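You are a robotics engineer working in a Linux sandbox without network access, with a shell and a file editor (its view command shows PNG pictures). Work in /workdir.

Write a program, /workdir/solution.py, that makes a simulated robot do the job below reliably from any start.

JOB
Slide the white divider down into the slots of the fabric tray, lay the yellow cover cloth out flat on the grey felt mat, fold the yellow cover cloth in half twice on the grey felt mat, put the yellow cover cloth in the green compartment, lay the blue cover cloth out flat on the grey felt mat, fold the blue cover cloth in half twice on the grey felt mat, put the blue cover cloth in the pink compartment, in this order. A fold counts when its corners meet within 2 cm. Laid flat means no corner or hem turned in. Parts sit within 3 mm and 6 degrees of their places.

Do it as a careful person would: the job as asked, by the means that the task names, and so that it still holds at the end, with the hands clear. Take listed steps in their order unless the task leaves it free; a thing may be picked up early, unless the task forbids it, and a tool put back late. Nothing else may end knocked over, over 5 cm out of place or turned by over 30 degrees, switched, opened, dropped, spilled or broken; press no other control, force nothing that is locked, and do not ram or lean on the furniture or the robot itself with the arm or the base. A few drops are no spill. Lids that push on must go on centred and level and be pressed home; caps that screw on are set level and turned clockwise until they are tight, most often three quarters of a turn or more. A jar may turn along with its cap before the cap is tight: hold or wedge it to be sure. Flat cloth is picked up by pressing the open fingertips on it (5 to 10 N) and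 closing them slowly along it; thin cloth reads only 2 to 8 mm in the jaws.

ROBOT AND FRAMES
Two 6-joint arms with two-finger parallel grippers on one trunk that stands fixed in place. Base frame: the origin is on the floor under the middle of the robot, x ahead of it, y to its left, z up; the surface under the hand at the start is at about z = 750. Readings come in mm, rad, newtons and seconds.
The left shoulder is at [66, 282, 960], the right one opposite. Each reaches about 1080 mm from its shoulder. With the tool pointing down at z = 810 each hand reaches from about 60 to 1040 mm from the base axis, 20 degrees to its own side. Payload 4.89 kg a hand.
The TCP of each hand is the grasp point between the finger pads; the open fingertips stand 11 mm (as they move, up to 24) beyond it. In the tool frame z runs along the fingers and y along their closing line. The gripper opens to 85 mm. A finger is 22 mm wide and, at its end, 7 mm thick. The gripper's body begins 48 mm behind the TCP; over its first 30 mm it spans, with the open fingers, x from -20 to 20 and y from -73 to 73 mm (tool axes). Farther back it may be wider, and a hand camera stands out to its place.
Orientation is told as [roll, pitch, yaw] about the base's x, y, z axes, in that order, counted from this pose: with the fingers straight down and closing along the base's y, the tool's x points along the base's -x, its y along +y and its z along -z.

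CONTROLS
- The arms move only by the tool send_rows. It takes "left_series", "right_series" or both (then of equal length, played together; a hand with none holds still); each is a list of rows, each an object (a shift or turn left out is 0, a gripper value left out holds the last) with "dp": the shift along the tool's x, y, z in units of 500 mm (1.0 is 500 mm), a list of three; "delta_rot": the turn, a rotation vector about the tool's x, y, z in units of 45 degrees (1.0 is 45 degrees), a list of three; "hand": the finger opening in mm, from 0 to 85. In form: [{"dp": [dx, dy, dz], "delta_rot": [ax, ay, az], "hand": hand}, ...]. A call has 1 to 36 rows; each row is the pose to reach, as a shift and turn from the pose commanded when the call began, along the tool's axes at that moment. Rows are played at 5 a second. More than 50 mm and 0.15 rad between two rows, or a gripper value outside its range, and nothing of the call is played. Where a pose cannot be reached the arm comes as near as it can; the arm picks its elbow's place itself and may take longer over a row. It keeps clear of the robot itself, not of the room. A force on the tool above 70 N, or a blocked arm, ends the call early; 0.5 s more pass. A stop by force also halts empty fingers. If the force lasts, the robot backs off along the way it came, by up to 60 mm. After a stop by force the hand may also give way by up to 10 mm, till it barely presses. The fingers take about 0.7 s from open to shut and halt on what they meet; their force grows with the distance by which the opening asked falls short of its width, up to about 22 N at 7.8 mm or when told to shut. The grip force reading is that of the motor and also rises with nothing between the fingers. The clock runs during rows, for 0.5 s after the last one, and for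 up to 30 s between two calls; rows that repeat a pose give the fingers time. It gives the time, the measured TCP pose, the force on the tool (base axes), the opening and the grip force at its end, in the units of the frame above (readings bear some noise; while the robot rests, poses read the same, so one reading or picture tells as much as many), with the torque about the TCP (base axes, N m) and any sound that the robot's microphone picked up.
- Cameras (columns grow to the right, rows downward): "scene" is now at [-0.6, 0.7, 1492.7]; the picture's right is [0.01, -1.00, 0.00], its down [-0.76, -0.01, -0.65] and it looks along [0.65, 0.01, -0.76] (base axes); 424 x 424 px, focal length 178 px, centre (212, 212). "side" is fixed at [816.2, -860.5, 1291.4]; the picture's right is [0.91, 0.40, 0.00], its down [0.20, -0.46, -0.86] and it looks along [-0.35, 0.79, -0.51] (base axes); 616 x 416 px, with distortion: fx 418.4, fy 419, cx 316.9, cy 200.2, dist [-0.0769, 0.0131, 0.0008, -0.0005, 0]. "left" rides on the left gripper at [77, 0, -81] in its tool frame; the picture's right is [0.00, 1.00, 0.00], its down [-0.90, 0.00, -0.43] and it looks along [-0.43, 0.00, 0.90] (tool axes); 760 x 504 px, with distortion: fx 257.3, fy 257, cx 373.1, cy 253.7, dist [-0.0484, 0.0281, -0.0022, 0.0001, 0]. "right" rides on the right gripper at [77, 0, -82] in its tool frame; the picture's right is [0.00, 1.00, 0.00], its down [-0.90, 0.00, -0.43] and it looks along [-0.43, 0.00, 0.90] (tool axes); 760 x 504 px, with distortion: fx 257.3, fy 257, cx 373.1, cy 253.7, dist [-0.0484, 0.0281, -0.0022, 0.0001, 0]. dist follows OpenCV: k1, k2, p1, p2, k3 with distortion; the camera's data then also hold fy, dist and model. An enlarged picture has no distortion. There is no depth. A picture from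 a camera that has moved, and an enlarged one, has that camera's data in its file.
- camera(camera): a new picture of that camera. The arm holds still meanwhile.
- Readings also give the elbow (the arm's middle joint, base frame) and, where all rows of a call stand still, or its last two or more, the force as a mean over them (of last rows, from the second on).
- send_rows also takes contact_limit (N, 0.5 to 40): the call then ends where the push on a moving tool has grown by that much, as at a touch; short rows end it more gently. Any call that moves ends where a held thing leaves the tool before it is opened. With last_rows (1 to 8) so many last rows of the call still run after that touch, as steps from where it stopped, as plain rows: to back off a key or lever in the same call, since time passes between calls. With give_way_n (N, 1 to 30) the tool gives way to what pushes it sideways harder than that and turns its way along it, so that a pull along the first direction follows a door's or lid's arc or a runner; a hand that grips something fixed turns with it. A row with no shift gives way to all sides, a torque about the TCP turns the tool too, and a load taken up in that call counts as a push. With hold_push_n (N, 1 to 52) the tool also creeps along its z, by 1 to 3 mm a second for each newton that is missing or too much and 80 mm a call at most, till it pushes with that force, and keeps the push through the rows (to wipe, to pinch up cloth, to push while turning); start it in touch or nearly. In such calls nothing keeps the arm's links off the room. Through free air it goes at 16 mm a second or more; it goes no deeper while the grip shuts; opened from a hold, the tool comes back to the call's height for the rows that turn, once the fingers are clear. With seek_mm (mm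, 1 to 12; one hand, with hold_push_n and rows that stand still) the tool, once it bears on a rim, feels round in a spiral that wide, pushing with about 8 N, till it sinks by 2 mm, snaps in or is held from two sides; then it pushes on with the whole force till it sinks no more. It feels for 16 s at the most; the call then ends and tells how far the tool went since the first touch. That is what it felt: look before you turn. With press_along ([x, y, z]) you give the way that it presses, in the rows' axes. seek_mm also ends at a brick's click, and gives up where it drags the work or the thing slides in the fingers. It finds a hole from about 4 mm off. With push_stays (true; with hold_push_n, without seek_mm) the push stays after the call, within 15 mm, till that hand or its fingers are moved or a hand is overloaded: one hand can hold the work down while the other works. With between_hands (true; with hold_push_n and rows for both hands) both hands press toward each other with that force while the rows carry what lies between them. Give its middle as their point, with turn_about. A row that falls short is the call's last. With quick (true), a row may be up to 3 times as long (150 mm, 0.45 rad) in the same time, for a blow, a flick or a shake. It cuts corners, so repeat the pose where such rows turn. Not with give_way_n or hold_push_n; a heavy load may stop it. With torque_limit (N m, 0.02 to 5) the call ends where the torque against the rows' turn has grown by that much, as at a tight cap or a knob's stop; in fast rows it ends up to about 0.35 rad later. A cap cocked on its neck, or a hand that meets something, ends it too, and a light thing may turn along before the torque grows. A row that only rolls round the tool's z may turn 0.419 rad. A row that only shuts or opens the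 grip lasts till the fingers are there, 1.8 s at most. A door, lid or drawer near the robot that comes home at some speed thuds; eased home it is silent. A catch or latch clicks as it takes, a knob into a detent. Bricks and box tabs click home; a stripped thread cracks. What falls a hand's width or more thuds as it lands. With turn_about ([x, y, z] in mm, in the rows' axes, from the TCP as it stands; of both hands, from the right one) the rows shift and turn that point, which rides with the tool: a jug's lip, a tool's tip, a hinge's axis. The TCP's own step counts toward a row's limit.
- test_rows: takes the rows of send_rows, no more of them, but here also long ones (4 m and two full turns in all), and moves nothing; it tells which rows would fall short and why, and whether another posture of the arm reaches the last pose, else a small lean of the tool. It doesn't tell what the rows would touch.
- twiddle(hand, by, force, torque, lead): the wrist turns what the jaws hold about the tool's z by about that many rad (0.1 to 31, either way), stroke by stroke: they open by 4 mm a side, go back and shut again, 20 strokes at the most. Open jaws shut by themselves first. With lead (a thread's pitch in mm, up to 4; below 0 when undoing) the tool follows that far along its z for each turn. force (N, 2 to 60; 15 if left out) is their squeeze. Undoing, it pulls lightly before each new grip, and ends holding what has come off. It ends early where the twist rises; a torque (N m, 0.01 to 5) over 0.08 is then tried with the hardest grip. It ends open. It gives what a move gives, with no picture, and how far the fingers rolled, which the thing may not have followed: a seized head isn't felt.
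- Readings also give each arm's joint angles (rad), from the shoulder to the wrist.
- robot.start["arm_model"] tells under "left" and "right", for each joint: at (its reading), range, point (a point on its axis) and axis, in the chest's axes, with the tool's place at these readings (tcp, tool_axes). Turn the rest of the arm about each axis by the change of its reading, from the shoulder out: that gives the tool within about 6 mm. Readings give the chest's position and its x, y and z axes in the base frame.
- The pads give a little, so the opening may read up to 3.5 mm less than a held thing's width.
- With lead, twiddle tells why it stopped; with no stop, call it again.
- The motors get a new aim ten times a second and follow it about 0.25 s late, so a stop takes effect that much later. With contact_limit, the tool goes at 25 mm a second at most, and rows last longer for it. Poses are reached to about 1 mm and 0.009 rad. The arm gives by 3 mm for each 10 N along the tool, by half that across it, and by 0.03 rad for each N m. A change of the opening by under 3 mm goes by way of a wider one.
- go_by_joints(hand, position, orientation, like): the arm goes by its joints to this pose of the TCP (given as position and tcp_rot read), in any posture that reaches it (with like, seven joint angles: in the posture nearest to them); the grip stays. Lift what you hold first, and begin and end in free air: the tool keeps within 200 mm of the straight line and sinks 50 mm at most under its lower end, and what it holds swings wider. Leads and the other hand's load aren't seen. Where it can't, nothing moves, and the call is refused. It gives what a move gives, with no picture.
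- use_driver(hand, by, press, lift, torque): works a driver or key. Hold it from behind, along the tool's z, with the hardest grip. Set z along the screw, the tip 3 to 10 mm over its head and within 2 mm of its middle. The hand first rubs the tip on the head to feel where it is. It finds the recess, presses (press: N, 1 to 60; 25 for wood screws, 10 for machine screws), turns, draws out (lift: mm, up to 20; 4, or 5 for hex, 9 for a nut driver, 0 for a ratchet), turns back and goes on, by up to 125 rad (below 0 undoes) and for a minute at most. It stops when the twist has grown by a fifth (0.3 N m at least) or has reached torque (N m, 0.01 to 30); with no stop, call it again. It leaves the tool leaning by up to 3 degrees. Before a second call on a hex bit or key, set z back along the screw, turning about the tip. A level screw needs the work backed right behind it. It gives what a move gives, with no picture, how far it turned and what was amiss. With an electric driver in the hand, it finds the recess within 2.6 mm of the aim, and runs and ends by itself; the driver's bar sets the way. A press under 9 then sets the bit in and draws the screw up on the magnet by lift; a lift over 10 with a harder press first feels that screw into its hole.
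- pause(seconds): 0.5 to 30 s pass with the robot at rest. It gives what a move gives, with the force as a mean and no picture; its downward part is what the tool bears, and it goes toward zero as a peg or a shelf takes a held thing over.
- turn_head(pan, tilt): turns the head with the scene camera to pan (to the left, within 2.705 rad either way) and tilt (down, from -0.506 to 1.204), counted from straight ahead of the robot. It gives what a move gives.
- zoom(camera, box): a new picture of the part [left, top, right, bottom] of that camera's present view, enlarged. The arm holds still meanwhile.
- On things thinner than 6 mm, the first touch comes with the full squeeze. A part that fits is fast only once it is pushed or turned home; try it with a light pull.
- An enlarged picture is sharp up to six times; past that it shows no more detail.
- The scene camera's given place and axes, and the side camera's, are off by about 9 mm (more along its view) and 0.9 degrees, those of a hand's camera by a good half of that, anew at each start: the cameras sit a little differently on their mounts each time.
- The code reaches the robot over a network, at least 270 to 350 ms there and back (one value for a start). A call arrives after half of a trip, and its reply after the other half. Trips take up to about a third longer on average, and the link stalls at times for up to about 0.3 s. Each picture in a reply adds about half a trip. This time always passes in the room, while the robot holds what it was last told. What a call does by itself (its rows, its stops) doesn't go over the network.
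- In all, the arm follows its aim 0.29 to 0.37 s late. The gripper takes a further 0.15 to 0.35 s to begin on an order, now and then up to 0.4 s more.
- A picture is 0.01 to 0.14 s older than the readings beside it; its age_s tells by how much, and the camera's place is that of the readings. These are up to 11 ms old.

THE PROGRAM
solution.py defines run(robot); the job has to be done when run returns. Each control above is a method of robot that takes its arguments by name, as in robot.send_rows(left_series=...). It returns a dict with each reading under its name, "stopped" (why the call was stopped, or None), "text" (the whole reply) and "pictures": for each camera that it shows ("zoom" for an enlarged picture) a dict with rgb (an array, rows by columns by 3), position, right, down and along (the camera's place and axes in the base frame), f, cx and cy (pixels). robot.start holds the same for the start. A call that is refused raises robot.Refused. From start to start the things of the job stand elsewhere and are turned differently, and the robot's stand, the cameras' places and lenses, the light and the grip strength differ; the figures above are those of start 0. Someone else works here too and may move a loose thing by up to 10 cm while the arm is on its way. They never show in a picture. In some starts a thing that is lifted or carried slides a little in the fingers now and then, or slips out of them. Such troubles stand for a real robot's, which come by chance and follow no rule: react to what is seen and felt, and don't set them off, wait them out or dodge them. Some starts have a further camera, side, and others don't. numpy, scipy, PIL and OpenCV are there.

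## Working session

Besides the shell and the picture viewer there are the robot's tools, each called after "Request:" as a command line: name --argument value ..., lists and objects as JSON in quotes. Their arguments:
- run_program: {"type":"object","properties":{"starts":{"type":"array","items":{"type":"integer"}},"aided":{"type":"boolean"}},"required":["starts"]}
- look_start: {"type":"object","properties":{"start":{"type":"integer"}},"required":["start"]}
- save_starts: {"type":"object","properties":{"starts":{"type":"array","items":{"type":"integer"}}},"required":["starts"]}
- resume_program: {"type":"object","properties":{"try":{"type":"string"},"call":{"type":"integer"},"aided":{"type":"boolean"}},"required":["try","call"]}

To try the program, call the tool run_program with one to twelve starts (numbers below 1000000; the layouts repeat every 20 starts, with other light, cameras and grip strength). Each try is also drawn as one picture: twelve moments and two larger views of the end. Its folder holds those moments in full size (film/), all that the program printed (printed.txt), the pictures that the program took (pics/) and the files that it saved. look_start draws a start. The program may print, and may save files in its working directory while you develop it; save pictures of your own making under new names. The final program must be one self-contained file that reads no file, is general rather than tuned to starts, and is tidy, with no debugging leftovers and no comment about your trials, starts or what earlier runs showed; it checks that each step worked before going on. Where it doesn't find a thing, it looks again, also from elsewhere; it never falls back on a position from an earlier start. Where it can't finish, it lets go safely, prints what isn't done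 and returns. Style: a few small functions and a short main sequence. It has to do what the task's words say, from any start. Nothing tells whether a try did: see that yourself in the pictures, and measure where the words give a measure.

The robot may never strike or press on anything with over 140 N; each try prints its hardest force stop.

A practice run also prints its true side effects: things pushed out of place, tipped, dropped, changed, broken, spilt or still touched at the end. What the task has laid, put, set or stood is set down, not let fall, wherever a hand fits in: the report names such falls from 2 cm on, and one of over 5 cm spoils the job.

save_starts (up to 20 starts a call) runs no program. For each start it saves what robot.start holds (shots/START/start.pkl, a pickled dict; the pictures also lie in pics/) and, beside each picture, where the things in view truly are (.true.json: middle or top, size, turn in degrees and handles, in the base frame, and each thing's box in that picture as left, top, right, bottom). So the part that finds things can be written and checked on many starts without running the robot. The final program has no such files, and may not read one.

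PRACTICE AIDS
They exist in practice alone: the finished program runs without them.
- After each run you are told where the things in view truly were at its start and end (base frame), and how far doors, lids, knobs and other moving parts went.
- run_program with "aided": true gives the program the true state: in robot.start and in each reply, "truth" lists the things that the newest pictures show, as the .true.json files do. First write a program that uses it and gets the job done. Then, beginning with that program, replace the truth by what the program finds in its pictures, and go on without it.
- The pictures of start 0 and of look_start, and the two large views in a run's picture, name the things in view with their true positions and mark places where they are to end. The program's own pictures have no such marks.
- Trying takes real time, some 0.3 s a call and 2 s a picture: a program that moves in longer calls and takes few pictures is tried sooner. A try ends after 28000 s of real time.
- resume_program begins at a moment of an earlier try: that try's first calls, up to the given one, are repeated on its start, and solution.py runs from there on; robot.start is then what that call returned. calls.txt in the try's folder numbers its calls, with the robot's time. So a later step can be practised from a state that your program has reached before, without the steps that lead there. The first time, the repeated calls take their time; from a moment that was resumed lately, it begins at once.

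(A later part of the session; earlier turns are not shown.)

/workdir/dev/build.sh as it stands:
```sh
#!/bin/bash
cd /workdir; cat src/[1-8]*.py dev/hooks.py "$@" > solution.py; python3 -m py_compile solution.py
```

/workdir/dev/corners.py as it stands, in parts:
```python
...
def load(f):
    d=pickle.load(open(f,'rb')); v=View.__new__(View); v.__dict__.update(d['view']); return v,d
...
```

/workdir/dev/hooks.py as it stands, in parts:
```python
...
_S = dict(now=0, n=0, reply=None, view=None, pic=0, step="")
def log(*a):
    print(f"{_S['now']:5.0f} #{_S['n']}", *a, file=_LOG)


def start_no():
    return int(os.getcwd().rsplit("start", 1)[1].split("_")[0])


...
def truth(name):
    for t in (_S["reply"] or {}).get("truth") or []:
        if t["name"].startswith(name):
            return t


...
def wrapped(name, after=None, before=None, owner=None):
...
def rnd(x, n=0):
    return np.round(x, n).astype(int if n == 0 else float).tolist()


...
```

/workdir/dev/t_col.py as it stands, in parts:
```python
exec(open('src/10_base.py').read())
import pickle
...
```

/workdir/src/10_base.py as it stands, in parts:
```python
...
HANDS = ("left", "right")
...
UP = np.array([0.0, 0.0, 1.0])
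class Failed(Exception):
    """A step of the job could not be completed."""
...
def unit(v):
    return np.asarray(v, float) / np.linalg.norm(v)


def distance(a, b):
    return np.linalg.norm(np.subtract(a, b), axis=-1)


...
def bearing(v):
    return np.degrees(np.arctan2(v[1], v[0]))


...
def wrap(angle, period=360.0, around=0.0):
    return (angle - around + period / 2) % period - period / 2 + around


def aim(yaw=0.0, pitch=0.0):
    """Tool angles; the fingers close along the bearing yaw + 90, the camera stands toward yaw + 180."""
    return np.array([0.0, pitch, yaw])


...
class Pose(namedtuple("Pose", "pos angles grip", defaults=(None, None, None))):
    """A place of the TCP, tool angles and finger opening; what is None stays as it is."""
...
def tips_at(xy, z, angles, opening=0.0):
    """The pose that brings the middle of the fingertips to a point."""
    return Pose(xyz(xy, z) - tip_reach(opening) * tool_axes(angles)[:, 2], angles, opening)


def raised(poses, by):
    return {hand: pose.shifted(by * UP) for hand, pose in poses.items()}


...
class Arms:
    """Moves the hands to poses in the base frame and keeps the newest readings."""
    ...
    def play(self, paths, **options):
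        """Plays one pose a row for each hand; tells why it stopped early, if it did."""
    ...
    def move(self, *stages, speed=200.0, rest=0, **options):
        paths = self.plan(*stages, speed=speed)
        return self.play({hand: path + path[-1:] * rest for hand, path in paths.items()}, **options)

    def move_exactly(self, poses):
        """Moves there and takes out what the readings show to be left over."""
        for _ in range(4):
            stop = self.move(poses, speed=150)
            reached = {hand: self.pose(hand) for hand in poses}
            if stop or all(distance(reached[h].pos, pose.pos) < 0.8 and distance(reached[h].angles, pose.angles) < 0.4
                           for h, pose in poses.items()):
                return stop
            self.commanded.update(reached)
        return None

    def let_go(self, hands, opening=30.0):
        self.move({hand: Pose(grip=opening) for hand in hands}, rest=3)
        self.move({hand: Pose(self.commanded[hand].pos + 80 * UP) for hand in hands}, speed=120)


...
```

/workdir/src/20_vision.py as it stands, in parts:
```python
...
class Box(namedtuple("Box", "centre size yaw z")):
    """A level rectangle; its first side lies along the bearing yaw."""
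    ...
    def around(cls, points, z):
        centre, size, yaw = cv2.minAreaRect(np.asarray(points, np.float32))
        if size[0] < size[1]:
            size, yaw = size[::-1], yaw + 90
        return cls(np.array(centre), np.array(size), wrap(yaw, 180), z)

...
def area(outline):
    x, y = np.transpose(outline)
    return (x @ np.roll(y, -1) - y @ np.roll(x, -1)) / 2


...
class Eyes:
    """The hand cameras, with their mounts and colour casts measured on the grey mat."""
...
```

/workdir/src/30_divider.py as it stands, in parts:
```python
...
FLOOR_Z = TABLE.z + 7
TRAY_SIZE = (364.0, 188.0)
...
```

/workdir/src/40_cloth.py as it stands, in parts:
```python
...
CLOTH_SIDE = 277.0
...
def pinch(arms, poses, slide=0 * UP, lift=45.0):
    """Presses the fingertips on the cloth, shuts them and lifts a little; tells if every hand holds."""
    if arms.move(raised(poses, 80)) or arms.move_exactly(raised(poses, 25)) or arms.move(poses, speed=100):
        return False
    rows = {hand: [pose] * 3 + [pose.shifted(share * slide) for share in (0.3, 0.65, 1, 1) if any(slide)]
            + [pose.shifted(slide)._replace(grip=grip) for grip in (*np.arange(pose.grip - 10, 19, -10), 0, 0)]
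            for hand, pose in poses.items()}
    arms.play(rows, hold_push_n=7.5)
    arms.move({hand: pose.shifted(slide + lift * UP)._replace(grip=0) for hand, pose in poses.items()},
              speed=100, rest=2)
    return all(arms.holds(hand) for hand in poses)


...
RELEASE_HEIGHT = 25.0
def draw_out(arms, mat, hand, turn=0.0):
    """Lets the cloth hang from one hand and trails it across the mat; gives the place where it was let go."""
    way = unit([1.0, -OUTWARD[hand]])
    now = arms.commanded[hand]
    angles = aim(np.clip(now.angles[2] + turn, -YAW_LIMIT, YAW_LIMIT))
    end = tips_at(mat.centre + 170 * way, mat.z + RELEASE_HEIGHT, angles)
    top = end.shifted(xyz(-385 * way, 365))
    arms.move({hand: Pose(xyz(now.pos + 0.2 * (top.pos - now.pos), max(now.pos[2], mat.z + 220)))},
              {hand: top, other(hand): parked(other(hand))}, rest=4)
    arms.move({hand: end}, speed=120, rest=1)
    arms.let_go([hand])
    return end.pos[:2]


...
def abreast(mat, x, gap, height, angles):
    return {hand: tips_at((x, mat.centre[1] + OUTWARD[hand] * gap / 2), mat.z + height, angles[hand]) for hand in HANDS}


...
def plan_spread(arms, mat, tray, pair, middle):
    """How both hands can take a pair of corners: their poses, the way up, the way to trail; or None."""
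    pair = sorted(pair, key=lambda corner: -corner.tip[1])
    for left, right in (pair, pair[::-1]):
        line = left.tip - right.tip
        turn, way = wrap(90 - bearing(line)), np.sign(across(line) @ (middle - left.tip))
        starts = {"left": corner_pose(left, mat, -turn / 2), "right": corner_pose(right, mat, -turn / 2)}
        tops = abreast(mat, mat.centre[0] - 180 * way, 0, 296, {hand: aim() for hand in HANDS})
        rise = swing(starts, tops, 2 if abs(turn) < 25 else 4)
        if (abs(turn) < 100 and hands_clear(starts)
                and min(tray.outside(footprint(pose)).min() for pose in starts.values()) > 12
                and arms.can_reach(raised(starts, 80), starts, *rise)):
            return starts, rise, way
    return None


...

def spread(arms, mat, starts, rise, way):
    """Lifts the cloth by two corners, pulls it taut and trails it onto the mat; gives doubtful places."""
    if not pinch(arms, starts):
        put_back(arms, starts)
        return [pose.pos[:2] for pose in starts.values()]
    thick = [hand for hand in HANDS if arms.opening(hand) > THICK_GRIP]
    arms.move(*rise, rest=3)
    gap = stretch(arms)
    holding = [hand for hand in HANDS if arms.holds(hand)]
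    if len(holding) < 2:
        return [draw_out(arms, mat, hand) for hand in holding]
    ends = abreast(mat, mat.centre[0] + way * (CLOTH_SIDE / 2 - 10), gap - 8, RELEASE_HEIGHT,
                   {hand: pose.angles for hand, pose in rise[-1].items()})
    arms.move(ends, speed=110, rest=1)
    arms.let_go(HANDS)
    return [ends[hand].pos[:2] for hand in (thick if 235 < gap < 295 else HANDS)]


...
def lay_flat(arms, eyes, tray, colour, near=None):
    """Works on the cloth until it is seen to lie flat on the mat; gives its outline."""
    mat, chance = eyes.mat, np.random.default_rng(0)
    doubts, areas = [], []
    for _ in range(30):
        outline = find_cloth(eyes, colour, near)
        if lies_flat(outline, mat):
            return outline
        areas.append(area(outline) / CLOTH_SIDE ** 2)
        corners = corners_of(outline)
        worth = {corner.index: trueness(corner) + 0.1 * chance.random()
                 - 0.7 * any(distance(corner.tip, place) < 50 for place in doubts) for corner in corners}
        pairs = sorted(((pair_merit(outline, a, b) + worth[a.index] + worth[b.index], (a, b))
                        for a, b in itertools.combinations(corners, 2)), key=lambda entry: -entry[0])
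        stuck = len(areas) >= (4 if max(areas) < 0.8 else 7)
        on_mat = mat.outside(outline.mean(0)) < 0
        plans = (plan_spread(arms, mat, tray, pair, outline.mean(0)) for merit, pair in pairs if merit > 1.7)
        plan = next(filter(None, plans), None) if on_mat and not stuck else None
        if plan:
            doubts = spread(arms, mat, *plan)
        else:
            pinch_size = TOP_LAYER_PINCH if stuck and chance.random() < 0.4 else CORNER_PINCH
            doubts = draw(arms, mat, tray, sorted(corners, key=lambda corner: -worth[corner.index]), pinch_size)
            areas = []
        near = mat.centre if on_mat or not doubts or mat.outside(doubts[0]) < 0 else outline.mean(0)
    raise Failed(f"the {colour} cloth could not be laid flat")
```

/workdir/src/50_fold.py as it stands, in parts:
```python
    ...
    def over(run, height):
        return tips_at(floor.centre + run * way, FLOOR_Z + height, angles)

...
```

View /workdir/dev/m.png

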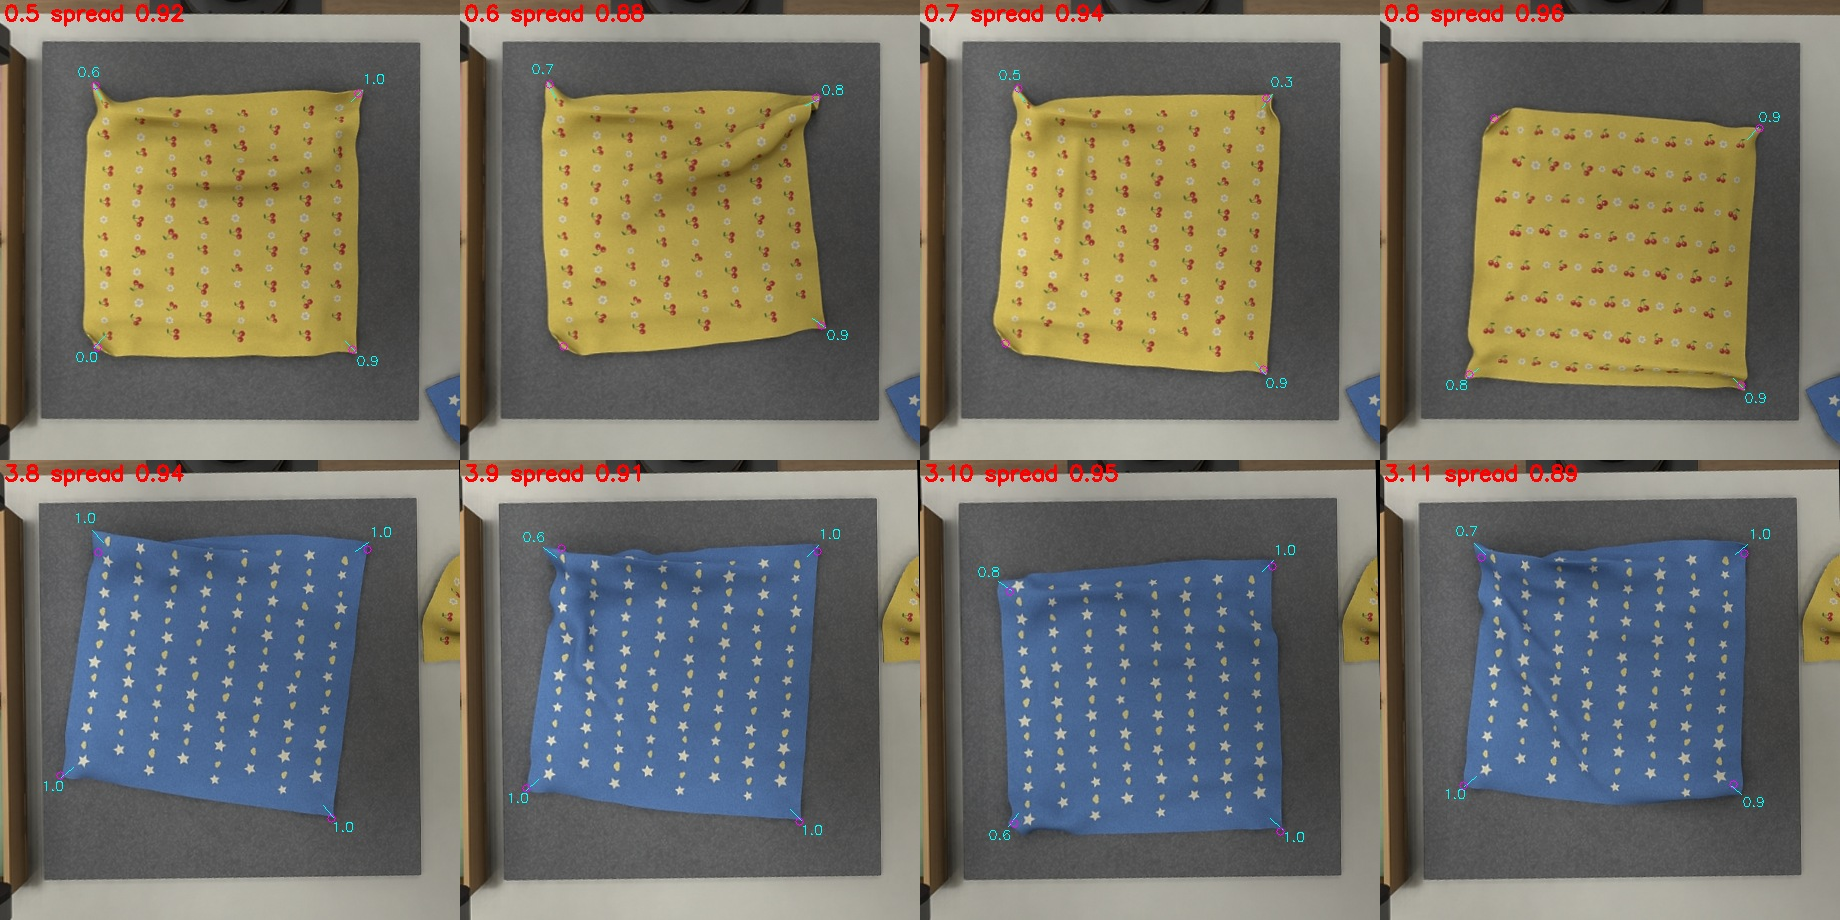

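```bash
cd /workdir; cat dev/lib3.py dev/exp3.py dev/e4.py dev/e5.py | cut -c1-220; grep -n -i "wipe\|iron\|pat(" -r dev old --include=*.py -l; ls runs | awk -F_ '{print $1}' | uniq -c | tr '\n' ' '; grep -l -i "wipe\|iron" runs/*/solution.py | awk -F_ '{print $1}' | uniq
```

```text
MAT = Box(np.array([625., -15]), MAT_SIZE, 0.0, 754.0)

def run_no():
    return int(os.path.basename(os.getcwd()).split("_")[0])

def overhead(a, name, tag, xy=(625, -15), hand="right", size=360):
    a.move({hand: camera_over(xy, 1130, 90 * OUTWARD[hand], -16, grip=85), other(hand): parked(other(hand))}, rest=2)
    r = a.robot.zoom(camera=hand, box=[215, 30, 531, 300])
    tc = true_corners(r, name, tag)
    draw(View(r["pictures"]["zoom"]), Box(np.array(xy, float), np.array([size, size], float), 0, 756), None, [], [], tag, tc)
    return tc

def pinch2(arms, poses, push=7):
    arms.move(raised(poses, 80)); arms.move(poses, speed=120)
    o = max(p.grip for p in poses.values())
    openings = [o] * 3 + list(np.arange(o - 10, 19, -10.)) + [0, 0]
    arms.play({hand: [poses[hand]._replace(grip=opening) for opening in openings] for hand in poses}, hold_push_n=push)
    say(arms, "pinched")

def arc(start, end_xy, end_z, rot_end, H, p=1.3, n=26):
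    rv = turn_between(start.rot, rot_end); out = []
    for t in eased(n):
        z = start.pos[2] + (end_z - start.pos[2]) * t + H * (1 - abs(2 * t - 1) ** p)
        out.append(Pose(xyz(start.pos[:2] + t * (end_xy - start.pos[:2]), z), Rotation.from_rotvec(t * rv).as_matrix() @ start.rot, 0))
    return out

def about_y(rot, deg):
    return Rotation.from_euler("y", deg, degrees=True).as_matrix() @ rot

def lay(a, ends, way, hang, rel):
    """hang: length of hanging cloth"""
    w = np.r_[way, 0]
    top = {h: p._replace(pos=p.pos - w * (hang + 50) + UP * (hang + 12 - rel)) for h, p in ends.items()}
    a.move(top, speed=120, rest=4)
    a.robot.zoom(camera="side", box=[270, 120, 500, 290])
    a.move(ends, speed=90, rest=1)
    say(a, "laid")
    let_go(a, ends)

def spreadof(tc):
    return np.linalg.norm(tc[:, None] - tc, axis=2).max().round()


def snap(a, hand, tag, box=(230, 130, 530, 400)):
    r = a.robot.zoom(camera=hand, box=list(box))
    im = np.ascontiguousarray(np.asarray(r["pictures"]["zoom"]["rgb"])[..., ::-1])
    im = cv2.resize(im, (460, 460))
    _N[0] += 1
    cv2.putText(im, tag, (4, 16), 0, 0.55, (0, 0, 255), 2)
    cv2.imwrite(f"v{_N[0]:02d}.png", im)


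MAT = Box(np.array([625., -15]), MAT_SIZE, 0.0, 754.0)

def run_no():
    return int(os.path.basename(os.getcwd()).split("_")[0])

def overhead(a, name, tag, xy=(625, -15), hand="right", size=360):
    a.move({hand: camera_over(xy, 1130, 90 * OUTWARD[hand], -16, grip=85), other(hand): parked(other(hand))}, rest=2)
    r = a.robot.zoom(camera=hand, box=[215, 30, 531, 300])
    tc = true_corners(r, name, tag)
    draw(View(r["pictures"]["zoom"]), Box(np.array(xy, float), np.array([size, size], float), 0, 756), None, [], [], tag, tc)
    return tc

def pinch2(arms, poses, push=7):
    arms.move(raised(poses, 80)); arms.move(poses, speed=120)
    o = max(p.grip for p in poses.values())
    openings = [o] * 3 + list(np.arange(o - 10, 19, -10.)) + [0, 0]
    arms.play({hand: [poses[hand]._replace(grip=opening) for opening in openings] for hand in poses}, hold_push_n=push)
    say(arms, "pinched")

def arc(start, end_xy, end_z, rot_end, H, p=1.3, n=26):
    rv = turn_between(start.rot, rot_end); out = []
    for t in eased(n):
        z = start.pos[2] + (end_z - start.pos[2]) * t + H * (1 - abs(2 * t - 1) ** p)
        out.append(Pose(xyz(start.pos[:2] + t * (end_xy - start.pos[:2]), z), Rotation.from_rotvec(t * rv).as_matrix() @ start.rot, 0))
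    return out

def about_y(rot, deg):
    return Rotation.from_euler("y", deg, degrees=True).as_matrix() @ rot

@guarded
def run(robot):
    a = Arms(robot)
    v = (run_no() - BASE) % len(VARIANTS)
    dx, dy, opening, closing, yaw_by, pitch_by, rel = VARIANTS[v]
    tc = np.array([[489, -153], [761, -156], [763, 117], [497, 123.]])
    src = {"right": tc[0], "left": tc[3]}; dst = {"right": tc[1], "left": tc[2]}
    poses, ends = {}, {}
    for h in HANDS:
        s = OUTWARD[h]
        poses[h] = Pose(xyz(src[h] + [dx, -s * dy], 755.5 + tip_reach(opening) + 2), aim(wrap(closing * s - 90, 180, 0.1 * s)), opening)
        ends[h] = dst[h] + [-dx, -s * dy]
    a.move({h: parked(h) for h in HANDS})
    pinch2(a, poses)
    paths = {}
    for h in HANDS:
        st = Pose(xyz(poses[h].pos[:2], 756 + SHUT_REACH), poses[h].rot)
        rot = about_y(turned(st.rot, -yaw_by * OUTWARD[h]), pitch_by)
        e = xyz(ends[h], 756 + rel) - SHUT_REACH * rot[:, 2]
        paths[h] = arc(st, e[:2], e[2], rot, 108)
    a.play({h: p + p[-1:] * 2 for h, p in paths.items()})
    say(a, "folded")
    r = robot.zoom(camera="side", box=[270, 160, 500, 290]) if HAS_SIDE else None
    let_go(a, HANDS)
    tc = overhead(a, "yellow", f"v{v} {VARIANTS[v]}")
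    log("GAPS", np.linalg.norm(tc[0] - tc[1]).round(), np.linalg.norm(tc[2] - tc[3]).round())

HAS_SIDE = False
BASE = 17
VARIANTS = [(11, 11, 60, 45, 0, 0, 12),
            (11, 11, 60, 45, 90, 0, 12),
            (12, 24, 40, 90, 0, 0, 12),
            (12, 24, 40, 90, 0, 45, 12),
            (22, 13, 40, 0, 0, 0, 12),
            (12, 12, 50, 90, 0, 45, 12)]
def lay(a, ends, way, hang, rel):
    """hang: length of hanging cloth"""
    w = np.r_[way, 0]
    top = {h: p._replace(pos=p.pos - w * (hang + 50) + UP * (hang + 12 - rel)) for h, p in ends.items()}
    a.move(top, speed=120, rest=4)
    a.robot.zoom(camera="side", box=[270, 120, 500, 290])
    a.move(ends, speed=90, rest=1)
    say(a, "laid")
    let_go(a, ends)

def spreadof(tc):
    return np.linalg.norm(tc[:, None] - tc, axis=2).max().round()

@guarded
def run(robot):
    a = Arms(robot)
    tc = np.array([[489, -153], [761, -156], [763, 117], [497, 123.]])
    o = 40
    mids = {"right": tc[:2].mean(0) + [0, 13], "left": tc[2:].mean(0) - [0, 13]}
    poses = {h: Pose(xyz(mids[h], 755.5 + tip_reach(o) + 2), aim(90 * OUTWARD[h]), o) for h in HANDS}
    a.move({h: parked(h) for h in HANDS})
    pinch2(a, poses)
    a.move({h: Pose(p.pos + 150 * UP - [0, 2 * OUTWARD[h], 0], p.rot, 0) for h, p in poses.items()}, speed=100)
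    say(a, "lifted")
    ends = {h: Pose(np.array([695, p.pos[1] - 2 * OUTWARD[h], 754 + SHUT_REACH + 12]), p.rot, 0) for h, p in poses.items()}
    lay(a, ends, np.array([1., 0]), 139, 12)
    tc = overhead(a, "yellow", "fold1")
    log("GAPS", np.linalg.norm(tc[0] - tc[1]).round(), np.linalg.norm(tc[2] - tc[3]).round())
    c = tc[:, :2].mean(0) + [69, 0]
    poses = {"right": Pose(xyz(c, 758 + tip_reach(o) + 2), aim(0), o)}
    pinch2(a, poses)
    a.move({h: Pose(p.pos + 150 * UP, p.rot, 0) for h, p in poses.items()}, speed=100)
    say(a, "lifted")
    ends = {h: Pose(np.array([p.pos[0], -85, 754 + SHUT_REACH + 12]), p.rot, 0) for h, p in poses.items()}
    lay(a, ends, np.array([0., -1]), 139, 12)
    tc = overhead(a, "yellow", "fold2")
    log("SPREAD", spreadof(tc))
@guarded
def run(robot):
    a = Arms(robot)
    h = "right"
    for y, dx, f, o in ((-20, 14, 11, 40), (62, 14, 22, 40), (-102, 14, 38, 40), (-20, 3, 10, 40), (62, 14, 10, 70), (-102, 14, 4, 40)):
        p = Pose(np.array([575 + dx, y, 757 + tip_reach(o) + 2]), aim(0), o)
        pinch2(a, {h: p}, f)
        a.move({h: Pose(p.pos + 28 * UP, p.rot, 0)}, speed=100, rest=1)
        snap(a, h, f"dx{dx} F{f} o{o} w{a.opening(h)}")
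        a.move({h: Pose(p.pos + 3 * UP, p.rot, 0)}, speed=100)
        let_go(a, [h], o)
    overhead(a, "yellow", "after")
dev/exp2.py
      1 002       1 003       4 004      12 005       6 006      12 007       1 008       1 009       2 010       2 011       1 012       1 013      12 014       1 015      12 016       1 017       1 018       1 019       1 020       1 021       1 022       1 023       1 024       1 025       1 026       1 027       1 028       1 029       1 030       1 031       2 032       2 033 runs/015
```

```bash
cd /workdir; cat dev/exp2.py; cat runs/015*/log.txt | cut -c1-200 | head -40; nproc; grep -n "zoom" runs/033_start0/calls.txt | tr '\n' ';'; echo; grep -n "zoom" runs/033_start3/calls.txt | tr '\n' ';'
```

```text
def wipe(a, tc, i, push, start=55, end=-35):
    tip, mid = tc[i, :2], tc[:, :2].mean(0)
    inward = unit(mid - tip)
    hand = hand_for(tip + [0, 15]); holder = other(hand)
    rot = aim(wrap(bearing(inward) - 90, 180))
    hp = Pose(xyz(mid + 20 * inward, 754 + 27), aim(), 0)
    p = Pose(xyz(tip + start * inward, 754 + 27), rot, 0)
    a.move(raised({holder: hp, hand: p}, 60)); a.move({holder: hp})
    a.play({holder: [hp] * 3}, hold_push_n=15, push_stays=True)
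    a.move({hand: p})
    a.play({hand: [p] * 3 + [p._replace(pos=xyz(tip + d * inward, p.pos[2])) for d in np.arange(start, end, -5)]}, hold_push_n=push)
    say(a, "wiped")
    a.move(raised(a.commanded, 60))

@guarded
def run(robot):
    a = Arms(robot)
    tc = closeups(a, "blue", "before")
    for push in (2, 6):
        for i in (0, 1, 3):
            wipe(a, tc, i, push)
            tc = closeups(a, "blue", f"w{i}/{push}")
   TRUTH before blue [[757, -134, 776], [770, 112, 761], [521, 149, 755], [512, -111, 759]] 0.95 top 776.0 sides [247, 252, 260, 247]
[wiped] t=180.2 real=496 stop=None
    l [627.4, 17.9, 778.9] [0.2, -0.1, 0.2] F[-4.8, 3.6, 15.3] w0.0 g21.2
    r [776.6, -156.3, 779.4] [0.1, 0.0, 40.2] F[-0.7, 1.8, 1.8] w0.1 g18.9
   TRUTH w0/2 blue [[773, -148, 765], [775, 110, 762], [523, 146, 755], [522, -115, 759]] 0.93 top 773.0 sides [258, 255, 261, 253]
[wiped] t=200.2 real=543 stop=None
    l [795.0, 127.3, 781.0] [-0.7, 0.2, -48.8] F[-6.7, -6.1, 1.9] w0.0 g21.2
    r [635.3, -14.7, 779.0] [0.3, -0.7, 0.0] F[2.3, 1.8, 13.9] w0.0 g19.2
   TRUTH w1/2 blue [[829, -76, 763], [812, 163, 764], [578, 176, 755], [567, -82, 760]] 0.88 top 776.0 sides [240, 235, 258, 262]
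[wiped] t=218.7 real=599 stop=None
    l [710.0, 56.2, 779.1] [-0.6, 0.1, -0.1] F[-7.5, -6.3, 15.7] w0.0 g20.4
    r [548.9, -101.5, 780.4] [1.0, 0.1, -45.8] F[12.9, 11.6, 1.3] w0.0 g21.2
   TRUTH w3/2 blue [[783, -114, 765], [770, 123, 774], [547, 133, 755], [532, -122, 758]] 0.85 top 775.0 sides [238, 224, 255, 251]
[wiped] t=238.7 real=641 stop=None
    l [642.8, 17.0, 779.0] [0.1, -0.1, -0.1] F[-3.2, 1.4, 15.3] w0.0 g21.2
    r [803.0, -132.4, 779.3] [0.2, -0.3, 46.3] F[-4.2, 3.6, 6.2] w0.1 g21.2
   TRUTH w0/6 blue [[808, -125, 765], [776, 111, 774], [541, 128, 755], [562, -133, 759]] 0.86 top 774.0 sides [238, 236, 262, 246]
[wiped] t=259.1 real=685 stop=None
    l [795.9, 131.0, 780.8] [-0.4, -0.2, -42.1] F[-5.8, -8.8, 7.3] w0.0 g20.7
    r [658.7, -19.9, 779.0] [0.1, -0.2, 0.0] F[1.2, 1.2, 14.1] w0.0 g21.2
   TRUTH w1/6 blue [[827, -97, 765], [812, 153, 766], [564, 159, 755], [577, -98, 767]] 0.91 top 773.0 sides [250, 248, 258, 250]
[wiped] t=277.8 real=736 stop=None
    l [708.7, 46.3, 778.9] [0.1, -0.1, -0.1] F[-4.6, 1.3, 15.0] w0.0 g20.8
    r [559.5, -117.4, 779.9] [0.4, -0.2, -42.6] F[1.9, 3.3, 5.3] w0.0 g20.5
   TRUTH w3/6 blue [[815, -108, 765], [807, 147, 772], [556, 144, 755], [573, -107, 755]] 0.89 top 772.0 sides [255, 252, 252, 242]
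2
24:24 48.2 s zoom;28:28 55.4 s zoom;34:34 72.4 s zoom;48:48 99.7 s zoom;64:64 144.0 s zoom;80:80 192.1 s zoom;94:94 233.2 s zoom;110:110 279.4 s zoom;126:126 324.9 s zoom;142:142 370.1 s zoom;158:158 417.5 s zoom;172:172 465.9 s zoom;188:188 505.0 s zoom;
24:24 44.9 s zoom;28:28 51.5 s zoom;37:37 71.8 s zoom;51:51 97.5 s zoom;65:65 138.7 s zoom;77:77 166.2 s zoom;93:93 208.8 s zoom;109:109 250.6 s zoom;123:123 297.0 s zoom;139:139 342.7 s zoom;155:155 387.9 s zoom;171:171 431.8 s zoom;187:187 473.6 s zoom;203:203 518.7 s zoom;
```

```bash
cd /workdir; sed -n 110,142p runs/033_start0/calls.txt | tr '\n' ';'; echo; sed -n 48,64p runs/033_start0/calls.txt | tr '\n' ';'; grep -n "def \|RELEASE" old/src_a/40*.py | head -40
```

```text
110 279.4 s zoom;111 280.1 s test_rows;112 284.7 s send_rows;113 286.2 s send_rows;114 287.4 s send_rows;115 288.6 s send_rows;116 289.9 s send_rows;117 291.4 s send_rows;118 300.2 s send_rows;119 302.4 s send_rows;120 307.1 s send_rows;121 309.1 s send_rows;122 314.7 s send_rows;123 317.2 s send_rows;124 319.2 s send_rows;125 324.4 s send_rows;126 324.9 s zoom;127 325.5 s test_rows;128 330.1 s send_rows;129 331.6 s send_rows;130 332.9 s send_rows;131 334.1 s send_rows;132 335.4 s send_rows;133 336.8 s send_rows;134 345.5 s send_rows;135 347.7 s send_rows;136 352.4 s send_rows;137 354.3 s send_rows;138 360.0 s send_rows;139 362.4 s send_rows;140 364.5 s send_rows;141 369.8 s send_rows;142 370.1 s zoom;
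48 99.7 s zoom;49 100.4 s test_rows;50 101.6 s send_rows;51 106.7 s send_rows;52 108.1 s send_rows;53 109.4 s send_rows;54 110.7 s send_rows;55 112.0 s send_rows;56 113.4 s send_rows;57 121.3 s send_rows;58 123.5 s send_rows;59 128.0 s send_rows;60 134.3 s send_rows;61 136.7 s send_rows;62 138.8 s send_rows;63 143.6 s send_rows;64 144.0 s zoom;9:def cloth_outline(view, colour, region):
21:def side_from(outline, index, way):
30:def corners_of(outline):
45:def fit_box(outline, z):
47:    def misfit(p):
54:def shortfalls(outline, box):
59:def trueness(corner):
69:RELEASE = 25.0
74:def level_of(xy, mat):
78:def pinch_pose(corner, mat, near_yaw=0.0):
88:def raised(poses, by):
92:def pinch(arms, poses):
104:def holds(arms, hand):
108:def let_go(arms, hands, opening=30.0):
113:def turned(rot, degrees):
117:def drag_out(arms, ends, way, run, rise):
126:def draw_onto_mat(arms, mat, corner):
135:    end = Pose(xyz(mat.centre + 140 * way, mat.z + SHUT_REACH + RELEASE), turned(start.rot, turn))
136:    drag_out(arms, {hand: end}, way, 380, 385 - RELEASE)
139:def stretch(arms):
149:def plan_spread(arms, mat, pairs):
160:def spread(arms, mat, starts, turn, middle):
169:    def abreast(x, gap, z):
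177:    drag_out(arms, abreast(head, gap - 10, mat.z + SHUT_REACH + RELEASE), way, 300, 296 - RELEASE)
180:def ranked_pairs(outline, corners):
181:    def merit(pair):
```

```bash
cd /workdir; python3 - <<'E'
p='src/10_base.py'; s=open(p).read()
s=s.replace('''    def move_exactly(self, poses):
        """Moves there and takes out what the readings show to be left over."""''','''    def move_exactly(self, poses, within=0.8):
        """Moves there and takes out what the readings show to be left over."""''')
s=s.replace('''            if stop or all(distance(reached[h].pos, pose.pos) < 0.8 and distance(reached[h].angles, pose.angles) < 0.4
                           for h, pose in poses.items()):''','''            if stop or all(distance(reached[h].pos, pose.pos) < within
                           and distance(reached[h].angles, pose.angles) < within for h, pose in poses.items()):''')
open(p,'w').write(s)
p='src/40_cloth.py'; s=open(p).read()
s=s.replace("arms.move_exactly(raised(poses, 25))","arms.move_exactly(raised(poses, 25), 2.0)")
s=s.replace('''def shortfalls(outline, box):''','''def meeting_point(first, second):
    """Where the straight lines through two sets of points meet."""
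    normals = [np.linalg.svd(points - points.mean(0), full_matrices=False)[2][1] for points in (first, second)]
    return np.linalg.solve(normals, [normal @ points.mean(0) for normal, points in zip(normals, (first, second))])


def quad_of(outline):
    """The four places where a spread cloth's edges would meet if its corners lay flat, anticlockwise."""
    count = len(outline)
    tips = [distance(outline, corner).argmin() for corner in Box.around(outline, 0).corners]
    return np.array([meeting_point(*(outline[(tip + way * np.arange(45, 150)) % count] for way in (1, -1)))
                     for tip in tips])


def shortfalls(outline, box):''')
s=s.replace("mat.centre[0] - 180 * way, 0, 296","mat.centre[0] - 200 * way, 0, 296")
s=s.replace('''    ends = abreast(mat, mat.centre[0] + way * (CLOTH_SIDE / 2 - 10), gap - 8, RELEASE_HEIGHT,
                   {hand: pose.angles for hand, pose in rise[-1].items()})
    arms.move(ends, speed=110, rest=1)
    arms.let_go(HANDS)
''','''    angles = {hand: pose.angles for hand, pose in rise[-1].items()}
    lows = abreast(mat, mat.centre[0] + way * (CLOTH_SIDE / 2 - 45), gap - 6, RELEASE_HEIGHT + 4, angles)
    ends = abreast(mat, mat.centre[0] + way * (CLOTH_SIDE / 2 - 5), gap - 3, RELEASE_HEIGHT, angles)
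    arms.move(lows, ends, speed=110, rest=1)
    release(arms, ends)
''')
s=s.replace('''def spread(arms, mat, starts, rise, way):''','''def release(arms, ends):
    arms.let_go(ends)


def spread(arms, mat, starts, rise, way):''')
s=s.replace("mat.centre + 170 * way, mat.z + RELEASE_HEIGHT","mat.centre + 170 * way, mat.z + 15")
s=s.replace("stuck = len(areas) >= (4 if max(areas) < 0.8 else 7)","stuck = areas[-1] < 0.8 and len(areas) > 3 and max(areas[-3:]) < max(areas[:-3]) + 0.1")
open(p,'w').write(s)
E
cat > dev/f2.py <<'E'

def release(arms, ends):
    if RELEASE_MODE == 1:
        arms.play({h: [p] * 3 + [p._replace(grip=g) for g in (15, 30, 45, 55, 55)] for h, p in ends.items()}, hold_push_n=3)
        arms.move({h: Pose(p.pos + 80 * UP) for h, p in ends.items()})
    else:
        arms.let_go(ends)


def finish(arms, mat, quad, mode):
    middle = quad.mean(0)
    quad = sorted(quad, key=lambda c: c[0])
    for pair in (quad[:2], quad[2:]):
        tips = dict(zip(HANDS, sorted(pair, key=lambda c: -c[1])))
        ins = {h: unit(middle - t) for h, t in tips.items()}
        def at(d, z, grip=0):
            return {h: tips_at(tips[h] + d * ins[h], mat.z + z, aim(wrap(bearing(ins[h]), 180)), grip) for h in HANDS}
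        if mode == 0:
            p = at(14, 4)
            arms.move(raised(p, 60)); arms.move(p, speed=80)
            arms.play({h: [q] * 4 for h, q in p.items()}, hold_push_n=6)
        elif mode == 1:
            p = at(20, 4)
            arms.move(raised(p, 60)); arms.move(p, speed=80)
            arms.play({h: [q] * 3 + [q._replace(grip=g) for g in (15, 30, 45, 45)] for h, q in p.items()}, hold_push_n=3)
        elif mode == 2:
            arms.move(raised(at(45, 6), 60)); arms.move(at(45, 6), at(-14, 5), speed=70)
        else:
            arms.move(raised(at(34, 6), 60)); arms.move(at(34, 9), at(6, 4), speed=70)
            arms.play({h: [q] * 3 for h, q in at(6, 4).items()}, hold_push_n=4)
        log("  touch z", [round(arms.pose(h).pos[2] - 24.2 - 754, 1) for h in HANDS])
        arms.move({h: Pose(arms.commanded[h].pos + 60 * UP) for h in HANDS})


def report(tag, o, colour):
    t = truth(colour); tc = np.array(t["own_corners"]); q = quad_of(o)
    order = distance(q[:, None], tc[:, :2]).argmin(1)
    log("DATA", json.dumps(dict(tag=tag, v=_S["pic"], A=round(area(o) / CLOTH_SIDE ** 2, 3), open=t["lies_open"], top=t["top_z"] - 754, z=rnd(tc[order, 2] - 754),
        err=rnd(distance(q, tc[order, :2])), short=rnd(distance(q[:, None], o).min(1)), sides=rnd(distance(q, np.roll(q, 1, 0))), quad=rnd(q))))


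@guarded
def run(robot):
    global RELEASE_MODE, RELEASE_HEIGHT, lies_flat, find_cloth
    k = start_no()
    RELEASE_MODE = k % 3; RELEASE_HEIGHT = [8, 6, 14][k % 3]; mode = k // 3 % 4
    arms = Arms(robot)
    eyes = Eyes(arms)
    tray = Box(np.array([633., -315]), np.array(TRAY_SIZE), 0, FLOOR_Z)
    colour = ["yellow", "blue"][k % 2]
    def limit(*a, **kw):
        if _S["now"] > 470: raise Failed("dev time limit")
    wrapped("spread", before=limit); wrapped("draw", before=limit)
    lies_flat = lambda *a: False
    plain = find_cloth
    def find_cloth(eyes, colour, near=None):
        o = plain(eyes, colour, near)
        if area(o) > 0.86 * CLOTH_SIDE ** 2:
            report(f"R{RELEASE_MODE}", o, colour)
            _S["step"] = "fin"
            finish(arms, eyes.mat, quad_of(o), mode)
            o = plain(eyes, colour, near)
            report(f"F{mode}", o, colour)
        return o
    lay_flat(arms, eyes, tray, colour)
E
dev/build.sh dev/f2.py
python3 - <<'E'
import pickle,glob,sys
sys.path.insert(0,'/workdir')
src=''.join(open(f).read() for f in sorted(glob.glob('/workdir/src/*.py')))
exec(src)
for f in sorted(glob.glob('/workdir/runs/033*/v*.pkl')):
    d=pickle.load(open(f,'rb')); o=d['o']
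    if area(o)>0.8*277**2:
        q=quad_of(o); print(f[-14:],np.round(area(o)/277**2,2),np.round(distance(q,np.roll(q,1,0))),np.round(distance(q[:,None],o).min(1)),np.round(distance(q[:,None],d['tc'][:,:2]).min(1)))
E
```

```text
start0/v04.pkl 0.82 [266. 287. 238. 212.] [9. 4. 9. 6.] [16.  2. 27.  5.]
start0/v05.pkl 0.92 [269. 267. 254. 272.] [ 4.  7. 13.  4.] [ 7. 18. 15.  8.]
start0/v06.pkl 0.88 [259. 276. 242. 257.] [14.  5.  5.  3.] [16.  8. 18. 16.]
start0/v07.pkl 0.94 [276. 282. 268. 252.] [ 4. 11.  1. 14.] [ 8. 17. 13. 15.]
start0/v08.pkl 0.96 [262. 275. 272. 279.] [ 2. 14.  2.  0.] [ 2. 15.  6.  4.]
start3/v07.pkl 0.85 [238. 271. 261. 229.] [ 5.  3. 10.  3.] [ 6.  7. 46. 16.]
start3/v08.pkl 0.94 [278. 284. 275. 234.] [1. 7. 0. 3.] [ 2. 14. 11.  2.]
start3/v09.pkl 0.91 [279. 280. 262. 238.] [0. 4. 5. 4.] [ 1. 10.  7.  3.]
start3/v10.pkl 0.95 [258. 275. 274. 271.] [6. 2. 5. 4.] [12.  5. 12. 18.]
start3/v11.pkl 0.89 [265. 265. 229. 279.] [10.  5.  5.  3.] [20.  3.  4. 15.]
```

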